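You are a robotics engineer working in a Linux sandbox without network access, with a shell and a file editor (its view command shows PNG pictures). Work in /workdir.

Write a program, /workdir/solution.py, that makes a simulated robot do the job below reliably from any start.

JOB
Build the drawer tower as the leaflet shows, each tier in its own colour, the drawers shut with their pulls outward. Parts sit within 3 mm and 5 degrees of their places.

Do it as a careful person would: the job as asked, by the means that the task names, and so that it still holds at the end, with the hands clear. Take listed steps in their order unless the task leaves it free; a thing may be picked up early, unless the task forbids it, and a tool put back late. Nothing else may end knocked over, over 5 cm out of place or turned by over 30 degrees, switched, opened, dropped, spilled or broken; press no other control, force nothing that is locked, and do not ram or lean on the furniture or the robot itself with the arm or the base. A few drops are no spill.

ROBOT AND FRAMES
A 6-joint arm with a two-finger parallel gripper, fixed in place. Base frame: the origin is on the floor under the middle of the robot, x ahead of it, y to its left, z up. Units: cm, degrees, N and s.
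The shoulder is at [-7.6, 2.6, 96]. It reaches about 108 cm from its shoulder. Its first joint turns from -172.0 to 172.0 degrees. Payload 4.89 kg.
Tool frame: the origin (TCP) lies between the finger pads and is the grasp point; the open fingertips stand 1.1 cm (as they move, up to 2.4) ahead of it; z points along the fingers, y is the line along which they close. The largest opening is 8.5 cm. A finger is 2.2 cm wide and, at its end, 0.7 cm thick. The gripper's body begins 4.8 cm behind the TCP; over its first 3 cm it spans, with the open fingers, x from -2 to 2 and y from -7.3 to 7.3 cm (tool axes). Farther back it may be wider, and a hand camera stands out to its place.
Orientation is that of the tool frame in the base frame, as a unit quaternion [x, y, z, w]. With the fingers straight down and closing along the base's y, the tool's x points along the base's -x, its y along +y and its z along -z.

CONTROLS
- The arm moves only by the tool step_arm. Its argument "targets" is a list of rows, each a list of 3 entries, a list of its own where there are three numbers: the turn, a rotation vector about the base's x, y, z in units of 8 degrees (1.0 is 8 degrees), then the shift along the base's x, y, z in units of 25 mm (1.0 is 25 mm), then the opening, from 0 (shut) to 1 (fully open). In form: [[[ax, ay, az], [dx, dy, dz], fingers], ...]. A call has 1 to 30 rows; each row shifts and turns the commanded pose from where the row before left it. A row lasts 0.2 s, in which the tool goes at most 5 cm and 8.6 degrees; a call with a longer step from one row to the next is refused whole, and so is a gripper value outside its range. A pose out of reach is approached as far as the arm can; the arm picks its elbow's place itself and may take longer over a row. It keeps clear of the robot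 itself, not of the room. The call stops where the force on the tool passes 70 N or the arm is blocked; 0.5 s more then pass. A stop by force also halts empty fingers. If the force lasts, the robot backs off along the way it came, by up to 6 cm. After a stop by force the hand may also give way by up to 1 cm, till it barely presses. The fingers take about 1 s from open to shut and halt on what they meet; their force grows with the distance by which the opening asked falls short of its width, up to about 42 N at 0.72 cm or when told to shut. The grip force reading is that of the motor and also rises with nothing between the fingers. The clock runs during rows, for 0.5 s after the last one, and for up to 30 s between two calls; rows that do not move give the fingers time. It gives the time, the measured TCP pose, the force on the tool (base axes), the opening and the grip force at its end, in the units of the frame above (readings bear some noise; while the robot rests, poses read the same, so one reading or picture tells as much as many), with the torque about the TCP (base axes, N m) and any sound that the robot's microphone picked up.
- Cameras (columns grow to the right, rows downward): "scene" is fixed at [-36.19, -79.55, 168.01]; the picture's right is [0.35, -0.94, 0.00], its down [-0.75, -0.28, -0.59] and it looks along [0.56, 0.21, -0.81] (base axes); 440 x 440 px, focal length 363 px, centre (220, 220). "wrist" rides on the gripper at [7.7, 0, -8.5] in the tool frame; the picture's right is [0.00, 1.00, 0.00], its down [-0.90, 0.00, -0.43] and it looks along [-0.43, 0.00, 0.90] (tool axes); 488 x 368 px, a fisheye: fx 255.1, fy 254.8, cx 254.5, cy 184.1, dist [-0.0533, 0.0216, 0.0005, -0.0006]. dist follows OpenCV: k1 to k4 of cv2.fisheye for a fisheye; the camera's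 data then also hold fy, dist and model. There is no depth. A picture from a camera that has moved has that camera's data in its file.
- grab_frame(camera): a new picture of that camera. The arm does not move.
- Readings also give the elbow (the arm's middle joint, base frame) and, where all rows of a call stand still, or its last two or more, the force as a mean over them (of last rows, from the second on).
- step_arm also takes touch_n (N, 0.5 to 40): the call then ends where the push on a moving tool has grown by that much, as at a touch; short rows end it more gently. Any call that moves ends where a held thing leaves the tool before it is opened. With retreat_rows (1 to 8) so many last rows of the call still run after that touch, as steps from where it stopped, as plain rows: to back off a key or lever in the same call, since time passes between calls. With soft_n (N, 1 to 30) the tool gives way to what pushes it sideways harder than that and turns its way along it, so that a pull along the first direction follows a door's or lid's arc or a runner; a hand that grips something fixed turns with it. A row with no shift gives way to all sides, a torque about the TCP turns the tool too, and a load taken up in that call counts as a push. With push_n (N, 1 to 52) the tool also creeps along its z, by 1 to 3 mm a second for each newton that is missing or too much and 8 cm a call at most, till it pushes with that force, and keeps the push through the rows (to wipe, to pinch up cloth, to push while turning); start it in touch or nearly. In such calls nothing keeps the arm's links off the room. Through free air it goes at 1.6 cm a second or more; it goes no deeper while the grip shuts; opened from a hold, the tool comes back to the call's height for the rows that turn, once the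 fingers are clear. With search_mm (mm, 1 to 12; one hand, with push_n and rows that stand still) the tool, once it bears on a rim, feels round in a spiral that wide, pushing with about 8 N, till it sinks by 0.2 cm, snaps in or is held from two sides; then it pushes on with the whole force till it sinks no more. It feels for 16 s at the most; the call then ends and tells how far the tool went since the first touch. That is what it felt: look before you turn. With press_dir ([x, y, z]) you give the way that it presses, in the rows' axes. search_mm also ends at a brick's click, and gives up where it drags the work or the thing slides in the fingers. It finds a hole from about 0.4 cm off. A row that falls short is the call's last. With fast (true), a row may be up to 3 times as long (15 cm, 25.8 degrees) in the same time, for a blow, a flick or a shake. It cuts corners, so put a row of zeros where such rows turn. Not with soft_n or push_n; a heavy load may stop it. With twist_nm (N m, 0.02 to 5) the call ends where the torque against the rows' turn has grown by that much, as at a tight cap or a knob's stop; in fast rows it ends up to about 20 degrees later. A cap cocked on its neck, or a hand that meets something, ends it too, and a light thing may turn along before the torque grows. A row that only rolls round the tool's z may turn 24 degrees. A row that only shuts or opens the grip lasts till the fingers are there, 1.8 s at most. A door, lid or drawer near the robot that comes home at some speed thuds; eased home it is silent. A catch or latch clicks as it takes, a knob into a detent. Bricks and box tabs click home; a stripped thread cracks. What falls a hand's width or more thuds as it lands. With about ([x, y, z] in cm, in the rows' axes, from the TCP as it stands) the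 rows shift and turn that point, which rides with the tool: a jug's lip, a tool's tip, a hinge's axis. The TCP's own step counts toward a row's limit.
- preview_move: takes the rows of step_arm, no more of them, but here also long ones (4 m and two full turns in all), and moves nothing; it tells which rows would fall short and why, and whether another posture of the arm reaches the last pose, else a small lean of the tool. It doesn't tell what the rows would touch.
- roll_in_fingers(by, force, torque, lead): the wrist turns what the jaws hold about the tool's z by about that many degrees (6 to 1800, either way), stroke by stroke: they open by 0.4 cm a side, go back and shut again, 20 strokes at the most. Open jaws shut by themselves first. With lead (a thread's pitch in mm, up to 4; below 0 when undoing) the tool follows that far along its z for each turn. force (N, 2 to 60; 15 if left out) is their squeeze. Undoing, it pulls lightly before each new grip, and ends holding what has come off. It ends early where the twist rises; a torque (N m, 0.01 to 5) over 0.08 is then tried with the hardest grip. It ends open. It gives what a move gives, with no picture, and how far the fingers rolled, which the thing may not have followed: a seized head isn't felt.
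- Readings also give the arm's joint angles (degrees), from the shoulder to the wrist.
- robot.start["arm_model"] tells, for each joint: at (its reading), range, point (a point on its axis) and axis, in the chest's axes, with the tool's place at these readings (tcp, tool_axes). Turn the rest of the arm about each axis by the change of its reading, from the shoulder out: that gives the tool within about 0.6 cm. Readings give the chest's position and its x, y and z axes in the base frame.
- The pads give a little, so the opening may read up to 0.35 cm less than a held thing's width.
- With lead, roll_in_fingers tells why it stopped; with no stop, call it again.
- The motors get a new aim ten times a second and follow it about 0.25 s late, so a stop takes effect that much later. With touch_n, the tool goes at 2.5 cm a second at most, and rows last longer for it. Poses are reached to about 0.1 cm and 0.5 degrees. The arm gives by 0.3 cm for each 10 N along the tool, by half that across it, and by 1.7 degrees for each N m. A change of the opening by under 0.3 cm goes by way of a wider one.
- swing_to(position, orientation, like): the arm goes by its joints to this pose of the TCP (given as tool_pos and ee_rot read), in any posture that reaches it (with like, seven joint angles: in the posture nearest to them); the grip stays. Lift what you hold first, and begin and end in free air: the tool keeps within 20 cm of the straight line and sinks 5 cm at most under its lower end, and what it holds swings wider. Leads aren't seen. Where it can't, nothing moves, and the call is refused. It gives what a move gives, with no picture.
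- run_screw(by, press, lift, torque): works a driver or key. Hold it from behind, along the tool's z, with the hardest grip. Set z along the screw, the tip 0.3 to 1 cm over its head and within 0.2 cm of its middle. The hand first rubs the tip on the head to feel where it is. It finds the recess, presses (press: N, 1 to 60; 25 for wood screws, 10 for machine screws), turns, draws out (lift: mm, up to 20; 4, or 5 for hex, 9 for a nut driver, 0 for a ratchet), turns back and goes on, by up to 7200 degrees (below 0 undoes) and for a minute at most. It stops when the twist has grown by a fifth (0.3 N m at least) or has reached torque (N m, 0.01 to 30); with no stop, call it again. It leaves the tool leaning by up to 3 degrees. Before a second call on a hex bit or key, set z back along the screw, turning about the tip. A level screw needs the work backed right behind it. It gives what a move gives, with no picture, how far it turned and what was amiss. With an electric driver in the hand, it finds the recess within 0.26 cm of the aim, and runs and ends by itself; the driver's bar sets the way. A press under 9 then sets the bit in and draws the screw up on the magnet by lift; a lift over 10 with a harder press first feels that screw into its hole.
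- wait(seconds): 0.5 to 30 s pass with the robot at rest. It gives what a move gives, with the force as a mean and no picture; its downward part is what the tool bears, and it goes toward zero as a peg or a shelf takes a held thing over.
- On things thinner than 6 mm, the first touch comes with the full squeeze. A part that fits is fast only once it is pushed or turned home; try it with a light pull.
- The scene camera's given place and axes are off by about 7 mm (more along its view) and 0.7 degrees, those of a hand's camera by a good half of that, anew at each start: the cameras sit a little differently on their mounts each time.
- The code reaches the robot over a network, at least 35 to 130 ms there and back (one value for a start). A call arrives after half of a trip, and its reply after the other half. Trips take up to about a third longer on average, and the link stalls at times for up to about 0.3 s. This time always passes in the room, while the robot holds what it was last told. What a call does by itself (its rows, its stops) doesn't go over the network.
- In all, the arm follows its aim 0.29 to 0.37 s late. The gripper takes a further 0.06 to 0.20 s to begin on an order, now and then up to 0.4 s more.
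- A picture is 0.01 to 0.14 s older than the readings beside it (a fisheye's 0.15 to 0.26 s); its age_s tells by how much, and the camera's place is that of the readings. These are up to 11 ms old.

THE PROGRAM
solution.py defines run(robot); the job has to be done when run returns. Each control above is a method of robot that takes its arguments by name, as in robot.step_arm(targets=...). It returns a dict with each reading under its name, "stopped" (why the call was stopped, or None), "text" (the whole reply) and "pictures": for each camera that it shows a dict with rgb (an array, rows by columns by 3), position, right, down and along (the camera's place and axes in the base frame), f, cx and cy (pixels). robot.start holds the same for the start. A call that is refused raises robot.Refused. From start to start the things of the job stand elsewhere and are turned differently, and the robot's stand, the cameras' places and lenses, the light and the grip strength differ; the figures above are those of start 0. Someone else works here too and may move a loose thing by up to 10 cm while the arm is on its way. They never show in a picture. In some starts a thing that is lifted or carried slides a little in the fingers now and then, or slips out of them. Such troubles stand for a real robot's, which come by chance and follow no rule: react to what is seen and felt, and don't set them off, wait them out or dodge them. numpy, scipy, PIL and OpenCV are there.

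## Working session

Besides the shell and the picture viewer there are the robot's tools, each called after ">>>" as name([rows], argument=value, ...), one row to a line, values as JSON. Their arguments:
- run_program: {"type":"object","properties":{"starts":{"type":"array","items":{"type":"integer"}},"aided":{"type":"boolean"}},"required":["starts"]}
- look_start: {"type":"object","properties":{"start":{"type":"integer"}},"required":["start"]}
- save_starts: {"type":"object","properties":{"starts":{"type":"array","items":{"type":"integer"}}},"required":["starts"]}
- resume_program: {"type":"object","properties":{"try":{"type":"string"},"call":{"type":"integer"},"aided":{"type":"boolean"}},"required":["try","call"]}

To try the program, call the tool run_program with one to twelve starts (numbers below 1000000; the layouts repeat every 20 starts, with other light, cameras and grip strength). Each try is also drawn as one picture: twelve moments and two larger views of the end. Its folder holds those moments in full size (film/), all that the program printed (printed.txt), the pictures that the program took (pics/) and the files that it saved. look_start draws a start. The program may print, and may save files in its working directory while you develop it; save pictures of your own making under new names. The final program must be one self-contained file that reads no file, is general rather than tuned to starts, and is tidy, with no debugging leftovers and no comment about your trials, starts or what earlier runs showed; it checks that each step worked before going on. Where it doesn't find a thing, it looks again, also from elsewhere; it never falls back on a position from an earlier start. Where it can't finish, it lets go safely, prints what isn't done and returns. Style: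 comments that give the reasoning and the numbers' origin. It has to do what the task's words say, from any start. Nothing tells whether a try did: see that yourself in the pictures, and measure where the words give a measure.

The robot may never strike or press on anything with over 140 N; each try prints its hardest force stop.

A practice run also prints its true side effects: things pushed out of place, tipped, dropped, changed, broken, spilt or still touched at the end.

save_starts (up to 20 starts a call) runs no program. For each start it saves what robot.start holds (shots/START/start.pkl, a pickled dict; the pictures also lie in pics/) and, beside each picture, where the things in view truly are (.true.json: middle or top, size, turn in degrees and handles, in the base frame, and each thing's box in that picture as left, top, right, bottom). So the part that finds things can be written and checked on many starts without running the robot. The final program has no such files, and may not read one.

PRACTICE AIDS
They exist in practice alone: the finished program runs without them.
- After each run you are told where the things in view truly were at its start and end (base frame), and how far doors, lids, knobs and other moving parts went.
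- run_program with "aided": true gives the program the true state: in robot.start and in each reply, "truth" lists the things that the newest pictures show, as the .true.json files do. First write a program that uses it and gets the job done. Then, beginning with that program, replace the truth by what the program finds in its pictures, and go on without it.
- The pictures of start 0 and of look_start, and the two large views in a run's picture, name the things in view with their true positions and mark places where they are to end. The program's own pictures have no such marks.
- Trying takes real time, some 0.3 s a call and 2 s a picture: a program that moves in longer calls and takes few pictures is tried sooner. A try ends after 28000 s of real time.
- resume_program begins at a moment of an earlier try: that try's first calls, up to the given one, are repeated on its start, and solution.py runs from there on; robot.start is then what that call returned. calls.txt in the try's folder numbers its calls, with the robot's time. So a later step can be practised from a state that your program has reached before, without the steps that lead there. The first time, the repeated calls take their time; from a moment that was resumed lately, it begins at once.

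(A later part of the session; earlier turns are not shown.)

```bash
        """The best of the parts, a grip that serves both to take it and to put it at the goal, and that goal."""
        options = [(grip.cost + self.kinematics.polar(part.middle)[0] / 100, part, grip)
                   for part in parts for grip in grips_for(part.kind)]
        for _, part, grip in sorted(options, key=lambda option: option[0]):
            if self.kinematics.joints(part.pose @ grip.taking) is not None:
                things = self.things(part, *but)
                way = self.way_round(part, grip, goal, can_put, things)
                if way is not None and self.can_take(part, grip, things):
                    return part, grip, way
        return None

    def open_places(self, part, cost_of, widest=180):
        """Poses in which the part would stand on a bare surface, clear of everything, cheapest first.

        They face the robot to within `widest` degrees. About 63 cm off the hub, the arm has most choice.
        """
        others = self.things(part)
        depth = bare_spots(self.survey, self.kinematics.spot(65, self.ahead, 0), 50, self.surveyed, [*self.vacated, part])
        radius, bearing, askew = (axis.ravel() for axis in np.meshgrid(
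            np.arange(48, 86, 1.5), self.ahead + np.arange(-42, 42, 1.2), np.arange(-widest, widest + 1, 15)))
        low, high = part.shape.low, part.shape.high
        outline = (np.linspace(low[0], high[0], 8)[:, None] + 1j * np.linspace(low[1], high[1], 6)).ravel()
        middles = complex(*self.kinematics.hub[:2]) + radius * np.exp(1j * np.radians(bearing))
        yaws = bearing - 90 + askew
        points = middles[:, None] + outline * np.exp(1j * np.radians(yaws))[:, None]
        margin = depth(np.dstack([points.real, points.imag])).min(1)
        costs = (cost_of(np.c_[middles.real, middles.imag]) + np.abs(radius - 63) / 4 + np.abs(askew) / 12
                 - 1.5 * np.minimum(margin, 3))
        left = margin > 0.4
        while left.any():
            best = np.where(left, costs, np.inf).argmin()
            pose = shift(middles[best].real, middles[best].imag, TABLE) @ turn(z=yaws[best])
            balls = carry_balls(pose, part.shape.balls)
            left[best] = False
            if clearance(balls, others) > 1.5 and clearance(balls, [self.leaflet], 10) >= 10:
                log("place", left.sum(), round(costs[best], 1), radius[best], round(bearing[best]), askew[best], round(margin[best], 1))
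                yield shift(z=TABLE - underside(part.at(pose))) @ pose
                left &= (np.abs(middles - middles[best]) > 2.5) | (np.abs(askew - askew[best]) > 15)

    def apart(self, spots):
        """A cost for places that lie near the tower, where parts are hard to take."""
        return -np.minimum(25, np.linalg.norm(spots - self.tower[:2, 3], axis=1)) / 2 if self.built else 0


E
cat > src/80_builder.py <<'E'
# ---------------------------------------------------------------------------
# Handling the parts.
# ---------------------------------------------------------------------------

class Builder(Planner):
    def pick(self, part, grip):
        arm = self.arm
        arm.set_fingers(max(grip.open, PEEP))
        self.go(self.hover_over(part, grip))
        expected = part.pose
        if not self.refit(part, [self.look()]) or abs(between(expected, part.pose)[5]) > 10:
            raise Trouble(f"the {part} does not stand as it was last seen")
        arm.set_fingers(grip.open)
        above = shift(z=-2.5) @ self.hover_over(part, grip)
        arm.line(above, rest=1)
        arm.settle(above, within=0.1)
        way = between(arm.pose, part.pose @ grip.taking)[2]
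        if not arm.line(shift(z=way) @ arm.aim, stride=0.5, rest=1, touch_n=5):
            arm.line(shift(z=5) @ arm.aim)
            raise Trouble(f"the fingers met something on their way down to the {part}")
        # The fingers centre the part and square it to themselves; in their own plane it stays as it was.
        off = untwist(inverse(arm.pose) @ part.pose @ grip.taking)
        self.in_hand = twist(off * (1, 0, 1, 0, 1, 0)) @ inverse(grip.tool)
        arm.set_fingers(0)
        arm.follow([], 2)
        log("  gripped", arm.gap, arm.reply["finger_force"], arm.force, off)
        if abs(arm.gap - grip.width) > min(0.4, grip.width / 2):
            arm.set_fingers(grip.open)
            raise Trouble(f"the fingers did not close on the {part}")
        self.loose.remove(part)
        self.vacated.append(part.at(part.pose))
        self.held, self.grip, self.slid, arm.holding = part, grip, False, grip.width
        arm.line(shift(z=LIFT[part.kind]) @ arm.aim, stride=1.0, rest=2)
        log("  lifted", arm.gap, arm.force, arm.reply["time"])
        self.measure_held()

    def release(self):
        arm, part = self.arm, self.held
        part.pose = arm.pose @ self.in_hand
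        self.held = None
        arm.set_fingers(self.grip.width + LET_GO)
        arm.follow([], 1)
        return part

    def rise_from(self, part):
        """Straight up out of the part, to where it can be seen between the fingers."""
        arm = self.arm
        arm.line(shift(z=between(arm.pose, self.hover_over(part, self.grip))[2] + 1) @ arm.aim, stride=1.0)
        arm.set_fingers(WIDEST if self.paths.room(arm.pose, WIDEST, self.things()) > 0.8 else arm.opening)
        arm.follow([], 1)
        return self.look()

    def lower(self, depth, force):
        """Down by up to this much. True if the push has grown by `force` before that."""
        return not self.arm.line(shift(z=-depth) @ self.arm.aim, stride=0.2 if depth < 2.5 else 0.35, touch_n=force)

    def set_down(self, goal):
        """Put the held part on the table or a tray, by feel."""
        self.go(shift(z=3) @ goal @ inverse(self.in_hand))
        self.measure_held()
        self.arm.line(shift(z=TRAY + 0.7) @ goal @ inverse(self.in_hand), stride=0.5, touch_n=4)
        self.lower(TRAY + 1.5, 2.5)
        part = self.release()
        part.pose = levelled(part.at(shift(*part.pose[:3, 3]) @ turn(z=yaw_of(part.pose))))
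        self.loose.append(part)
        if not self.refit(part, [self.rise_from(part)]):
            raise Trouble(f"the {part} does not stand where it was put")

    # --- From above ---

    def sight(self, place):
        """Bring the held part near its place and measure both in one picture, so that the camera's errors cancel."""
        kind = self.held.kind
        # A side would come within 1 mm of the back wall, so it keeps outboard while it is below its top.
        outboard = shift(0.6 * np.sign(place[0, 3]) if kind == "side" else 0)
        over = shift(z=LEAD_IN[kind] + 1.5) @ self.datum(kind, place) @ outboard @ place @ inverse(self.in_hand)
        # A plate would hide the tower, so it is held to the side that is away from the camera.
        hovers = [shift(*over[:2, 0] * -back, 1.5) @ over for back in (9, 6) if kind in ("deck", "top")]
        self.go(next((hover for hover in hovers if self.way_to(hover)), over))
        goal = self.datum(kind, place, [self.measure_held()]) @ place
        if hovers:
            self.arm.line(shift(z=LEAD_IN[kind] + 3) @ goal @ inverse(self.in_hand), stride=2.0, rest=2)
            self.measure_held()
        return goal

    def gauge(self, goal):
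        """How far a side has slid is hard to see, so stand its tabs on the plate beside their slots and feel it."""
        arm, beside = self.arm, goal @ shift(0, 0.7, LEAD_IN["side"])
        arm.line(shift(z=0.8) @ beside @ inverse(self.in_hand), stride=0.5, rest=1, touch_n=4)
        if self.lower(1.8, 4):
            error = between(arm.pose @ self.in_hand, beside)[2]
            self.in_hand = inverse(arm.pose) @ shift(z=error) @ arm.pose @ self.in_hand
            log("  gauged", round(error, 2))
        arm.line(shift(z=0.8) @ arm.aim, stride=0.5)
        self.slid = False

    def feel_in(self, goal):
        """Lower the held part to this pose. If it meets something on the way, raise it again and say False."""
        arm, kind = self.arm, self.held.kind
        # The wide drawer comes down 7 mm ahead of the back wall, and is slid back just above the floor.
        back = 0.7 * goal[:3, 1] * (kind == "wide drawer")
        ready = shift(*-back) @ shift(z=LEAD_IN[kind] + 0.3) @ goal @ inverse(self.in_hand)
        if arm.line(ready, stride=0.5, rest=1, touch_n=4):
            arm.settle(ready)
            if not back.any():
                self.lower(LEAD_IN[kind] + 1.1, 4)
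            elif not self.lower(LEAD_IN[kind] - 0.3, 2):
                arm.line(shift(*back) @ arm.aim, stride=0.15, rest=1, touch_n=2)
                self.lower(1.2, 3)
        error = untwist(inverse(goal) @ arm.pose @ self.in_hand)
        log("  seat", error, arm.gap)
        if error[2] < min(0.8, LEAD_IN[kind] / 2):
            return True
        arm.line(shift(z=max(0, between(arm.pose, ready)[2]) + 0.7) @ arm.aim, stride=0.5, rest=2)
        self.measure_held()
        return False

    def insert(self, approach):
        """Put the held part into the pose that `approach` brings it over, and let go. The tabs' chamfers
        catch an error of 1.5 mm, so where it does not go in, places that far around are tried."""
        for radius, angles in ((0.15, (0, 180, 90, 270)), (0.2, (45, 225, 135, 315)), (0.32, range(0, 360, 45))):
            goal = approach()
            for count, aside in enumerate([(0, 0), (0, 0), *[radius * turn(z=angle)[:2, 0] for angle in angles]]):
                if self.held.kind == "side" and (self.slid or count == 1):
                    self.gauge(goal)
                if self.feel_in(goal @ shift(*aside)):
                    part = self.release()
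                    part.pose = goal
                    return part
        raise Trouble(f"the {self.held} does not go in")

    def seat(self, place):
        part = self.insert(lambda: self.sight(place))
        part.place = place
        self.built.append(part)
        self.check_built(part, [self.rise_from(part)])

    # --- From the front ---

    def slide_in(self, place):
        """Put the held drawer most of the way into its opening, let go, and push it shut."""
        arm = self.arm
        out = self.left_out(self.grip, self.tower @ place, self.things()) or 3.8
        # Right before the tower the hand hides it, so it is measured from farther off.
        self.measure_tower(place, self.face_tower(place[2, 3] + 2))
        goal, way = self.tower @ place, self.tower[:3, 1]
        self.go(goal @ shift(0, -11, 0.22) @ inverse(self.in_hand))
        # 0.22 cm up is midway between floor and ceiling. If it catches, it has more likely sagged than risen.
        for aside, up in ((0, 0.22), (0, 0.22), (0, 0.4), (0.12, 0.28), (-0.12, 0.28), (0, 0.1)):
            self.measure_held()
            ready = goal @ shift(aside, -10.3, up) @ inverse(self.in_hand)
            arm.line(ready, stride=0.5, rest=1)
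            arm.settle(ready, upright=0.06)
            inside = (arm.line(shift(*way * 1.9) @ arm.aim, stride=0.15, touch_n=2.5)
                      and arm.line(shift(*way * (8.4 - out)) @ arm.aim, stride=0.4, touch_n=2.5))
            error = untwist(inverse(goal) @ arm.pose @ self.in_hand)
            log("  slid", inside, error, arm.force)
            if error[1] > -4.1:     # its weight now rests on the deck
                break
            arm.line(shift(*way * -(11 + error[1])) @ arm.aim, stride=0.5, rest=2)
        else:
            raise Trouble(f"the {self.held} catches on the tower")
        arm.line(shift(z=-0.15) @ arm.aim)
        part = self.release()
        part.pose, part.place = goal @ shift(y=error[1]), place
        self.built.append(part)
        arm.line(shift(*way * -4.5) @ arm.aim, stride=1.0)
        self.shut(part)
        self.check_built(part, self.face_tower(place[2, 3] + 2))

    def shut(self, drawer):
        """Push on the drawer's pull with the shut fingers until it is home."""
        arm, goal, way = self.arm, self.tower @ drawer.place, self.tower[:3, 1]
        out = -untwist(inverse(goal) @ drawer.pose)[1]
        # The front edge of the fingertips passes 0.4 cm under the pull, which ends 5.97 cm from the middle.
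        home = goal @ shift(0, -5.97 + 0.1, 1.88) @ pointing(90, 20) @ shift(1.1, 0, -tip_ahead(0))
        before = shift(*way * -(out + 1.2)) @ home
        if length(between(arm.pose, before)[:3]) > 7:
            self.go(shift(*way * -3) @ before)
        arm.set_fingers(0)
        arm.line(before, stride=1.5, rest=1)
        arm.line(shift(*way * -0.6) @ home, stride=0.4, rest=1, touch_n=3)
        arm.line(shift(*way * (between(arm.pose, home)[:3] @ way)) @ arm.aim, stride=0.1, rest=1, touch_n=2)
        short = between(arm.pose, home)[:3] @ way
        log("  pushed", (arm.stopped or "")[:30], round(short, 2), arm.force)
        drawer.pose = goal @ shift(y=-max(0, short))
        arm.line(shift(*way * -3) @ arm.aim, stride=1.0)

    # --- Checking ---

    def measure_error(self, part, views):
        """How far a built part is off its place (shift and turn), or None if it is not seen there."""
        goal, others = self.datum(part.kind, part.place, views) @ part.place, self.things(part)
        trial = part.at(part.pose)
        fit([trial], views, others, trial.pose, (0.3, 0.3, 0.1, 1, 1, 2), (0.3, 0.6, 0, 0, 0, 1.5))
        error, score = untwist(inverse(goal) @ trial.pose), support([trial], views, others)
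        log("  check", views[0].id, part, round(score, 2), error)
        if score > 0.45 and "drawer" in part.kind:
            part.pose = goal @ twist(error * (1, 1, 0, 0, 0, 1))
        return error if score > 0.45 else None

    def check_built(self, part, views):
        """A part that two looks do not show in its place counts as loose again. Drawers may still stand out."""
        for second in (False, True):
            error = self.measure_error(part, self.face_tower(part.place[2, 3] + 2, 25) + views if second else views)
            if error is not None and (np.abs(error) < (0.3, 5 if "drawer" in part.kind else 0.3, 0.3, 4, 4, 4)).all():
                return
        self.built.remove(part)
        if error is not None:
            part.pose = self.datum(part.kind, part.place) @ part.place @ twist(error)
            self.loose.append(part)
        raise Trouble(f"the {part} is not in its place")

    def inspect(self):
        """Work on the tower may have jarred a drawer, so see that all are shut."""
        for tier in range(3):
            drawers = [part for part in self.built if "drawer" in part.kind and abs(part.place[2, 3] - floor_of(tier)) < 1]
            for attempt in range(4):
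                views = self.face_tower(floor_of(tier) + 2, (0, 25, -25, 0)[attempt])
                errors = [self.measure_error(part, views) for part in drawers]
                # Drawers are pushed to 1 mm, and within 3 mm they count as shut.
                ajar = [part for part, error in zip(drawers, errors) if error is None or error[1] < -0.17]
                if not ajar:
                    break
                for part in ajar:
                    self.shut(part)
            else:
                raise Trouble(f"the {ajar[0]} is not seen to be shut")

    # --- The steps ---

    def site_base(self, base):
        """Stand the base where it faces the robot, near where it lay and far from the parts that come last."""
        late = np.array([part.middle[:2] for part in self.loose if part.kind in ("small drawer", "cup")]).reshape(-1, 2)

        def cost_of(spots):
            return (np.maximum(0, 22 - np.linalg.norm(spots[:, None] - late, axis=2)).sum(1) / 4
                    + np.maximum(0, np.linalg.norm(spots - base.middle[:2], axis=1) - 15) / 2)

        for site in itertools.islice(self.open_places(base, cost_of, 30), 30):
            plan = self.plan([base], site, self.can_lower)
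            if plan:
                self.pick(*plan[:2])
                self.set_down(site)
                self.loose.remove(base)
                base.place = STEPS[0][2]
                self.built.append(base)
                return
        raise Trouble("there is no free place for the base")

    def restage(self, parts, goal):
        """No grip serves both ends, so first stand the part in the open, turned to suit."""
        for spot in itertools.islice(self.open_places(parts[0], self.apart), 60):
            if self.plan([parts[0].at(spot)], goal, self.can_build, but=parts[:1]):
                plan = self.plan(parts, spot, self.can_lower)
                if plan:
                    self.pick(*plan[:2])
                    return self.set_down(plan[2])
        raise Trouble(f"the {parts[0]} cannot be reached")

    def add(self, kind, colour, place):
        parts = [part for part in self.loose if (part.kind, part.colour) == (kind, colour)]
        if not parts:
            raise Trouble(f"no {colour} {kind} was found")
        if kind == "base":
            return self.site_base(parts[0])
        goal = self.datum(kind, place) @ place
        plan = self.plan(parts, goal, self.can_build)
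        if plan is None:
            return self.restage(parts, goal)
        part, grip, way = plan
        log("plan", part, round(grip.cost, 1), self.kinematics.joints(part.pose @ grip.taking), self.kinematics.joints(way @ grip.tool))
        self.pick(part, grip)
        (self.slide_in if kind == "small drawer" else self.seat)(place @ inverse(goal) @ way)

    # --- When something has gone wrong ---

    def put_aside(self):
        """Put the held part back into its rack, or down in the open, so that it can be taken anew."""
        part, things = self.held, self.things()
        if part.kind not in RACKED:
            spots = itertools.islice(self.open_places(part, self.apart), 60)
        else:
            spots = [old.pose for old in self.vacated[::-1] if old.kind == part.kind and in_rack(old)
                     and not any(clash(old, thing, 0.3) for thing in things)]
        ways = (self.way_round(part, self.grip, spot, self.can_lower, things) for spot in spots)
        way = next((way for way in ways if way is not None), None)
        if way is None:
            raise Trouble(f"there is nowhere to put the {part}")
        if part.kind not in RACKED:
            return self.set_down(way)

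        def approach():
            self.go(shift(z=LEAD_IN[part.kind] + 1.5) @ way @ inverse(self.in_hand))
            self.measure_held()
            return way
        self.loose.append(self.insert(approach))
        self.rise_from(part)

    def recover(self):
        """Empty the hand and find out anew how things stand."""
        arm, spot = self.arm, self.arm.pose[:3, 3]
        if not arm.holding:
            self.held = None
        if self.paths.room(arm.pose, arm.gap, self.things(), self.load(), arm.joints) < 1:
            arm.line(shift(z=4) @ arm.pose, stride=0.5, touch_n=8)
        if self.held:
            self.put_aside()
        if len(self.built) == 1:    # someone may have moved the bare base
            base = self.built[0]
            if not self.refit(base, self.look_at(base.middle, 26, [0, 30, -30])):
                self.vacated.append(self.built.pop())
                self.look_around(base.middle)
        self.look_around(spot)
        self.search()

    def persist(self, action, mend):
        """Carry out the action; after trouble, mend things and try again."""
        for attempt in range(TRIES):
            try:
                if attempt:
                    mend()
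                return action()
            except (Trouble, self.robot.Refused) as trouble:
                print(f"Trouble: {trouble}.")
                log("TROUBLE", trouble, "call", self.robot.n, self.arm.reply["time"])
                note(self, "t%02d%d.st" % (len(self.built), attempt))
        raise Trouble(f"{TRIES} tries in a row failed")

    def build(self):
        if not self.surveyed:
            self.persist(self.take_stock, lambda: None)
        for _ in range(3 * len(STEPS)):     # a part may have to be stood aside first
            if len(self.built) == len(STEPS):
                note(self, "s18.st")
                return self.persist(self.inspect, lambda: None)
            log("STEP", len(self.built), STEPS[len(self.built)][:2], self.arm.reply["time"], "call", self.robot.n)
            note(self, "s%02d.st" % len(self.built))
            self.persist(lambda: self.add(*STEPS[len(self.built)]), self.recover)
        raise Trouble("the work does not get on")

    def withdraw(self):
        """Lay down what is still held, and take the hand away."""
        arm = self.arm
        if arm.holding:
            spot = next(self.open_places(self.held, self.apart), None)
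            if spot is not None:
                self.go(shift(*(spot - arm.pose @ self.in_hand)[:2, 3]) @ arm.pose)
            self.lower(arm.pose[2, 3] - TABLE, 3)
            self.release()
            arm.line(shift(z=8) @ arm.aim, stride=1.0)
        self.held = None
        if self.leaflet:
            self.go(shift(*self.kinematics.spot(48, self.ahead, 108)) @ pointing(self.ahead))


TRIES = 7


E
cat > src/90_run.py <<'E'
def run(robot):
    builder = Builder(robot)
    try:
        builder.build()
        print("The tower is built and its drawers are shut.")
    except Trouble as trouble:
        undone = [f"{colour} {kind}" for kind, colour, _ in STEPS[len(builder.built):]]
        print(f"Stopped: {trouble}. Not done: {', '.join(undone) or 'shutting the drawers'}.")
    try:
        builder.withdraw()
    except (Trouble, robot.Refused) as trouble:
        print(f"The hand could not be taken away: {trouble}.")
E
python - <<'E'
s=open('/workdir/dev/hook.py').read()
s=s.replace("    for v in b.views: v.image=View(v.lens,v.mount).image\n","    for v in b.survey: v.image=View(v.lens,v.mount).image\n    b.__dict__.pop('views',None); b.__dict__.setdefault('sweeps',1); b.__dict__.setdefault('slid',False); b.__dict__.setdefault('grip',None)\n")
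s+='''def note(b,name): save_state(b,name)
RESUME=None
_run=run
def run(robot):
    global Builder
    if RESUME:
        b=load_state(RESUME,robot); real=Builder
        def once(r):
            global Builder
            Builder=real
            if os.path.basename(RESUME)[0]=='t':
                try: b.recover()
                except Trouble as t: print('recover:',t); log('TROUBLE in recover',t)
            return b
        Builder=once; _run(b.robot)
    else: _run(Counted(robot))
'''
open('/workdir/dev/hook.py','w').write(s)
E
cat > res.sh <<'E'
#!/bin/sh
# ./res.sh RUN_startN STATE(s05|t050) [dev file]: build for resuming; prints the call number
cd /workdir; d=runs/$1
sed "s#^RESUME=None#RESUME='/workdir/$d/$2.st'#" dev/hook.py > /tmp/r.py; ./build.sh /tmp/r.py $3
python - <<X
exec(open('/workdir/dev/off.py').read()); print('$d call',state('$d/$2.st').robot.n)
X
E
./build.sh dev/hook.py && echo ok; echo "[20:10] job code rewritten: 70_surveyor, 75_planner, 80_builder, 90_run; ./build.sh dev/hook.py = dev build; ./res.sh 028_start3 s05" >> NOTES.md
```

```text
ok
```

```bash
cd /workdir && wc -l src/*.py && cat build.sh
```

```text
    4 src/05_log.py
  125 src/10_geometry.py
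  155 src/20_shapes.py
  105 src/30_robot_model.py
  332 src/40_vision.py
  239 src/50_finding.py
   83 src/55_paths.py
  107 src/60_arm.py
   81 src/65_grips.py
  251 src/70_surveyor.py
   93 src/75_planner.py
  359 src/80_builder.py
   12 src/90_run.py
 1946 total
#!/bin/sh
# ./build.sh [dev files]: practice builds append development hooks
cd /workdir && cat src/*.py "$@" > solution.py && python -m py_compile solution.py
```

```bash
cd /workdir && cat src/05_log.py src/10_geometry.py src/20_shapes.py src/30_robot_model.py
```

```text
def log(*a):
    print(*a, file=open("log.txt", "a"))


import collections
import functools
import itertools

import cv2
import numpy as np
from scipy.spatial import cKDTree
from scipy.spatial.transform import Rotation


class Trouble(Exception):
    """A step did not work out; the text says what was seen or felt."""


# ---------------------------------------------------------------------------
# Poses are 4 x 4 matrices, lengths are in cm and angles in degrees.
# ---------------------------------------------------------------------------

def shift(x=0.0, y=0.0, z=0.0):
    T = np.eye(4)
    T[:3, 3] = x, y, z
    return T


def turn(x=0.0, y=0.0, z=0.0):
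    """The pose that turns by this rotation vector."""
    T = np.eye(4)
    T[:3, :3] = cv2.Rodrigues(np.radians([x, y, z]))[0]
    return T


def inverse(T):
    return np.linalg.inv(T)


def carry(T, points):
    return np.asarray(points) @ T[:3, :3].T + T[:3, 3]


def carry_balls(T, balls):
    return np.c_[carry(T, balls[:, :3]), balls[:, 3]]


def twist(six):
    return shift(*six[:3]) @ turn(*six[3:])


def untwist(T):
    return np.r_[T[:3, 3], Rotation.from_matrix(T[:3, :3]).as_rotvec(degrees=True)]


def between(A, B):
    """Shift and turn, both in the base's axes, that lead from pose A to pose B."""
    return np.r_[B[:3, 3] - A[:3, 3], untwist(B @ inverse(A))[3:]]


def nudged(A, step):
    return shift(*(A[:3, 3] + step[:3])) @ turn(*step[3:]) @ shift(*-A[:3, 3]) @ A


def blend(A, B, share):
    return nudged(A, between(A, B) * share)


def yaw_of(T):
    return np.degrees(np.arctan2(T[1, 0], T[0, 0]))


def tilt_of(T):
    return np.degrees(np.arccos(np.clip(T[2, 2], -1, 1)))


def wrap(angle):
    return (angle + 180) % 360 - 180


def length(v):
    return float(np.linalg.norm(v))


def pointing(heading, lean=0.0):
    """Tool pointing down, its camera looking toward `heading`; the fingers lean that way too."""
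    return turn(z=heading) @ turn(y=180 - lean)


def ray_blocked(eye, points, boxes):
    """For each point: does one of the boxes (n x 2 x 3: low, high corner) hide it from the eye?"""
    rays = points - eye
    rays[np.abs(rays) < 1e-9] = 1e-9
    near, far = np.zeros((len(points), len(boxes))), np.ones((len(points), len(boxes)))
    for a in range(3):
        t0, t1 = ((boxes[:, side, a] - eye[a]) / rays[:, a, None] for side in (0, 1))
        near, far = np.maximum(near, np.minimum(t0, t1)), np.minimum(far, np.maximum(t0, t1))
    return (near < far).any(1)


def box_distance(points, boxes):
    """Distance of each point from the nearest box, negative inside it."""
    over = np.abs(points[:, None] - boxes.mean(1)) - (boxes[:, 1] - boxes[:, 0]) / 2
    return (np.linalg.norm(np.maximum(over, 0), axis=2) + np.minimum(over.max(2), 0)).min(1)


def balls_in(boxes, largest):
    """Balls (x, y, z, radius) that line the boxes, for collision checks."""
    out = []
    for low, high in boxes:
        radius = min(largest, (high - low).min() / 2)
        counts = np.ceil((high - low - 2 * radius) / (1.5 * largest) - 1e-6).astype(int) + 1
        index = np.indices(counts).reshape(3, -1).T
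        index = index[((index == 0) | (index == counts - 1)).any(1)]
        centres = low + radius + index / np.maximum(counts - 1, 1) * (high - low - 2 * radius)
        out.append(np.c_[centres, np.full(len(centres), radius)])
    return np.vstack(out)


def mirrored(boxes, axis):
    """The boxes (x0, x1, y0, y1, z0, z1) and their mirror images along an axis."""
    out = []
    for box in boxes:
        image = list(box)
        image[2 * axis:2 * axis + 2] = -box[2 * axis + 1], -box[2 * axis]
        out += [tuple(box), tuple(image)]
    return out


# ---------------------------------------------------------------------------
# The kit. Sizes were measured by fitting these models to close pictures from
# many sides. Each part's x runs across the tower, y to its back and z up.
# ---------------------------------------------------------------------------

class Shape:
    """A solid made of boxes, less `cut`, plus `extra`, with points along its edges."""

    SPACING = 0.3

    def __init__(self, solid, cut=(), extra=()):
        spans = np.array([*solid, *cut, *extra], float).reshape(-1, 3, 2)
        self.grid = [np.unique(spans[:, a].round(3)) for a in range(3)]
        cells = np.stack(np.meshgrid(*[(g[1:] + g[:-1]) / 2 for g in self.grid], indexing="ij"), -1)
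        self.filled = np.zeros(cells.shape[:3], bool)
        for i, span in enumerate(spans):
            inside = ((cells > span[:, 0]) & (cells < span[:, 1])).all(-1)
            self.filled[inside] = not len(solid) <= i < len(solid) + len(cut)
        self.boxes = self._merge_cells()
        self.low, self.high = self.boxes[:, 0].min(0), self.boxes[:, 1].max(0)
        self.outline = np.array([[self.low, self.high]])
        self.middle, self.radius = (self.low + self.high) / 2, length(self.high - self.low) / 2
        self.corners = np.array(list(itertools.product(*zip(self.low, self.high))))
        self.balls = balls_in(self.outline, 0.7)
        self._trace_edges()
        self._spot_faces()

    def _merge_cells(self):
        left, boxes = self.filled.copy(), []
        while left.any():
            low = np.argwhere(left)[0]
            high = low + 1
            for a in range(3):
                step = np.eye(3, dtype=int)[a]
                while high[a] < left.shape[a] and self.filled[tuple(map(slice, low, high + step))].all():
                    high = high + step
            left[tuple(map(slice, low, high))] = False
            boxes.append([[self.grid[a][end[a]] for a in range(3)] for end in (low, high)])
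        return np.array(boxes)

    def _trace_edges(self):
        """A grid line is an outer edge where one of its four cells is filled, an inner one with three."""
        rows, padded = [], np.pad(self.filled, 1)
        for a in range(3):
            b, c = (a + 1) % 3, (a + 2) % 3
            cells = padded.transpose(a, b, c)[1:-1]
            for j, k in itertools.product(range(len(self.grid[b])), range(len(self.grid[c]))):
                first = 0
                for four, run in itertools.groupby(map(tuple, cells[:, j:j + 2, k:k + 2].reshape(-1, 4))):
                    last = first + len(list(run))
                    begin, end = self.grid[a][first] + 0.1, self.grid[a][last] - 0.1   # corners are blurred
                    first = last
                    if sum(four) not in (1, 3) or end - begin < 0.09:
                        continue
                    outer = sum(four) == 1
                    odd = four.index(outer)
                    point, outward = np.zeros(3), np.zeros(3)
                    point[[b, c]] = self.grid[b][j], self.grid[c][k]
                    outward[[b, c]] = (np.array([odd // 2, odd % 2]) * 2 - 1) * (-1 if outer else 1)
                    count = max(1, int((end - begin) / self.SPACING))
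                    for i in range(count):
                        point[a] = begin + (i + 0.5) / count * (end - begin)
                        rows.append([*point, *np.eye(3)[a], *outward, outer, a * 10000 + j * 100 + k])
        rows = np.array(rows)
        self.points, self.along, self.outward = rows[:, :3], rows[:, 3:6], rows[:, 6:9]
        self.outer = rows[:, 9] > 0
        _, self.line, counts = np.unique(rows[:, 10], return_inverse=True, return_counts=True)
        self.rarity = counts[self.line] ** -0.7     # short edges tell parts apart; long ones are everywhere

    def _spot_faces(self):
        """Points just off the surface, to read the part's colour at."""
        spots = []
        for low, high in self.boxes:
            counts = np.maximum(1, ((high - low) / 1.2).astype(int))
            for a, side in itertools.product(range(3), (0, 1)):
                axes = [low[i] + (np.arange(counts[i]) + 0.5) / counts[i] * (high - low)[i] for i in range(3)]
                axes[a] = [high[a] + 0.02 if side else low[a] - 0.02]
                spots += itertools.product(*axes)
        spots = np.array(spots)
        self.spots = spots[box_distance(spots, self.boxes) > 0.01]


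TABLE = 75.0        # height of the table's top
TRAY = 0.5          # the floor of the kit's trays lies this much higher
PLATE = 0.8         # thickness of base, decks and top
FEET = 0.2          # under the base
WALL = 4.6          # clear height of a tier
TIER = PLATE + WALL
ROUNDED = 0.03      # edges are rounded, so they appear this much lower
FACE = PLATE - ROUNDED
SIDE_X = 6.55       # middle of the side panels' slots
GROOVE_X = 2.0      # middle of the wide drawer's grooves


def slots(*middles):
    return mirrored(mirrored([(6.25, 6.85, y - 0.65, y + 0.65, -1, 1) for y in middles], 0), 1)


def drawer(half, extra=()):
    """Origin under the middle of the box; the pull points to -y."""
    return Shape([(-half, half, -4.65, 4.65, 0, 4.2 - ROUNDED), (-1.27, 1.27, -5.97, -4.65, 2.28, 2.67)],
                 [(0.24 - half, half - 0.24, -4.42, 4.42, 0.28, 5)], extra)


FLOOR = (-7.15, 7.15, -5, 5, 0, FACE)
BACK = (-6.02, 6.02, 4.63, 5, FACE, 5.3 - ROUNDED)
RIBS = mirrored(mirrored([(x - 0.1, x + 0.1, 4.0, 4.42, 0.28, 3.35)
                          for x in (GROOVE_X - 0.32, GROOVE_X + 0.32)], 0), 1)
SHAPES = {
    "base": Shape([FLOOR, BACK], slots(1.4)),
    "deck": Shape([FLOOR, BACK, (-0.05, 0.05, -4.3, 4.63, FACE, 1.1)], slots(1.4, 3.6)),
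    "top": Shape([FLOOR, (-5.82, 5.82, -4.61, 4.61, FACE, 2.4 - ROUNDED)],
                 slots(3.6) + [(-5.5, 0.69, -4.3, 4.3, FACE, 3), (1.03, 5.5, -4.3, -0.46, FACE, 3),
                               (1.03, 5.5, -0.12, 4.3, FACE, 3)]),
    # A side's origin lies under its body, between the lower tabs. The tabs are chamfered, so they look slimmer.
    "side": Shape([(-0.435, 0.435, -4.95, 4.95, 0, WALL - ROUNDED)]
                  + mirrored([(-0.18, 0.18, 3.02, 4.06, WALL - ROUNDED, WALL + 0.68), (-0.2, 0.2, 0.85, 1.95, -0.7, 0)], 1)),
    "divider": Shape([(-0.14, 0.14, -4.3, 4.3, 0, 3.68)]),
    "wide drawer": drawer(5.94, RIBS),
    "small drawer": drawer(2.86),
    # The cup is 4.2 cm wide, but its corners are well rounded.
    "cup": Shape([(-2.05, 2.05, -2.05, 2.05, 0, 6.2 - ROUNDED)], [(-1.84, 1.84, -1.84, 1.84, 0.25, 7)]),
    # An A3 sheet, with 1.5 cm to spare all round for the scene camera's error.
    "leaflet": Shape([(-22.5, 22.5, -1.5, 3, 0, 31.2)]),
}

# What the kit holds, in the order in which it is looked for: large and plain to see first.
KIT = [("base", "pink", 1), ("deck", "blue", 1), ("deck", "white", 1), ("top", "blue", 1),
       ("wide drawer", "pink", 1), ("small drawer", "blue", 2), ("small drawer", "white", 2),
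       ("cup", "pink", 1), ("side", "blue", 2), ("side", "white", 2), ("side", "pink", 2),
       ("divider", "yellow", 2)]

RACKED = {"side": 3.6, "divider": 3.0}      # these cannot stand by themselves and come in racks, so far apart

# Turns about z that leave a part looking and fitting the same.
ALIKE = {"side": (0, 180), "divider": (0, 180), "cup": (0, 90, 180, 270)}


class Part:
    def __init__(self, kind, colour, pose):
        self.kind, self.colour, self.shape, self.pose = kind, colour, SHAPES[kind], pose
        self.facing = 0.0       # how much speaks for this end being the front
        self.place = None       # in the tower's frame, once it is built in

    def __str__(self):
        return f"{self.colour} {self.kind}"

    @property
    def middle(self):
        return carry(self.pose, self.shape.middle)

    def at(self, pose):
        return Part(self.kind, self.colour, pose)


# ---------------------------------------------------------------------------
# The robot's own shape and joints.
# ---------------------------------------------------------------------------

WIDEST = 8.5


def tip_ahead(gap):
    """How far the fingertips stand ahead of the TCP: they swing on 5.68 cm links (1.1 open, 2.4 shut)."""
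    return np.sqrt(5.68 ** 2 - (gap / 2 - 0.55) ** 2) - 3.21


def finger_boxes(gap):
    """Pads, fingers and their links in the tool frame."""
    half, tip = gap / 2, tip_ahead(gap)
    boxes = [(-1.1, 1.1, half, half + 0.75, tip - 3.75, tip),
             (-0.8, 0.8, half + 0.7, half + 1.25, tip - 3.75, tip - 1.5)]
    swing = np.radians(46 * (1 - gap / WIDEST) - 7)
    crank = 3.06 + 3.17 * np.cos(swing), -8.35 + 3.17 * np.sin(swing)
    inner, outer = (half + 0.77, tip - 4.45), (half + 2.57, tip - 5.1)
    for begin, end, width in (((1.32, -7.75), inner, 1.95), (inner, outer, 1.35), (outer, crank, 1.1)):
        boxes += [(-width, width, y - 0.55, y + 0.55, z - 0.55, z + 0.55) for y, z in np.linspace(begin, end, 6)]
    return as_corners(mirrored(boxes, 1))


def as_corners(boxes):
    return np.array(boxes, float).reshape(-1, 3, 2).transpose(0, 2, 1)


PALM = as_corners([(-2, 2, -4.2, 4.2, -9, -4.8), (-3.2, 3.2, -4.2, 4.2, -10, -7.8), (-3.9, 3.9, -4.2, 4.2, -19, -10)])
CAMERA_CASE = as_corners([(3.9, 10.8, -2.6, 2.6, -14, -7.0)])


@functools.cache
def hand_balls(gap):
    """The fingers' balls come first."""
    return np.vstack([balls_in(finger_boxes(gap), 0.55), balls_in(np.vstack([PALM, CAMERA_CASE]), 1.2)])


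class Kinematics:
    """The arm with its elbow up and its wrist ahead, the posture that reaches farthest."""

    def __init__(self, start):
        model = start["arm_model"]
        point, axis = np.array(model["point"]), np.array(model["axis"])
        self.hub = point[0] + start["chest position"]

        def across(a, b):
            return length(np.cross(point[b] - point[a], axis[a]))
        self.upper, self.fore, self.wrist = across(1, 3), across(3, 4), across(6, 5)
        self.offset = (point[5] - point[0]) @ axis[1]
        self.hand = (model["tcp"] - point[5]) @ axis[6]
        # Keep off the joints' ends, the stretched elbow and the wrist's straight positions.
        self.limits = np.delete(np.array(model["range"]), 2, 0) + [4, -4]
        self.limits[2, 0], self.limits[4] = 10, (25, 155)
        self.limits[0, 0] = -108    # preview_move shows the arm meeting the robot's body from -109 on

    def polar(self, point):
        d = np.asarray(point)[:2] - self.hub[:2]
        return length(d), np.degrees(np.arctan2(d[1], d[0]))

    def spot(self, radius, bearing, height):
        return np.r_[self.hub[:2] + radius * turn(z=bearing)[:2, 0], height]

    def joints(self, T):
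        """The six joint angles for a tool pose, or None out of reach."""
        z = T[:3, 2]
        centre = T[:3, 3] - self.hand * z - self.hub
        radius = length(centre[:2])
        if radius < 28:     # the hand would come near the robot's own column
            return None
        q1 = np.arctan2(centre[1], centre[0]) - np.arcsin(self.offset / radius)
        ahead, side = np.array([np.cos(q1), np.sin(q1), 0]), np.array([-np.sin(q1), np.cos(q1), 0])
        link = np.cross(z, side)
        link /= max(length(link), 1e-9)
        end = centre - self.wrist * link
        r, h = end @ ahead, end[2]
        bend = (r * r + h * h - self.upper ** 2 - self.fore ** 2) / (2 * self.upper * self.fore)
        if abs(bend) > 1:
            return None
        q3 = np.arccos(bend)
        q2 = np.arctan2(r, h) - np.arctan2(self.fore * np.sin(q3), self.upper + self.fore * bend)
        q4 = q2 + q3 - np.arctan2(-link[2], link @ ahead)
        q5 = np.arccos(np.clip(z @ side, -1, 1))
        q6 = np.arctan2(link @ T[:3, 1], -link @ T[:3, 0])
        q = np.degrees([q1, q2, q3, q4, q5, q6])
        return q if (q >= self.limits[:, 0]).all() and (q <= self.limits[:, 1]).all() else None

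    def frames(self, q):
        """Elbow, forearm's end, wrist's middle and tool, as poses."""
        elbow = shift(*self.hub) @ turn(z=q[0]) @ turn(y=q[1]) @ shift(z=self.upper) @ turn(y=q[2])
        end = elbow @ shift(z=self.fore) @ turn(y=-q[3])
        centre = end @ shift(self.wrist, self.offset) @ turn(x=90 - q[4]) @ turn(y=180)
        return elbow, end, centre, centre @ turn(z=q[5]) @ shift(z=self.hand)

    def tool(self, q):
        return self.frames(q)[3]

    def link_balls(self, q):
        elbow, end, centre, _ = self.frames(q)
        path = [elbow[:3, 3], end[:3, 3], carry(end, [0, self.offset, 0]), centre[:3, 3]]
        points = np.vstack([np.linspace(a, b, n) for a, b, n in zip(path, path[1:], (10, 4, 3))])
        return np.c_[points, np.full(len(points), 6.0)]     # the joints' housings are 12 cm thick at most
```

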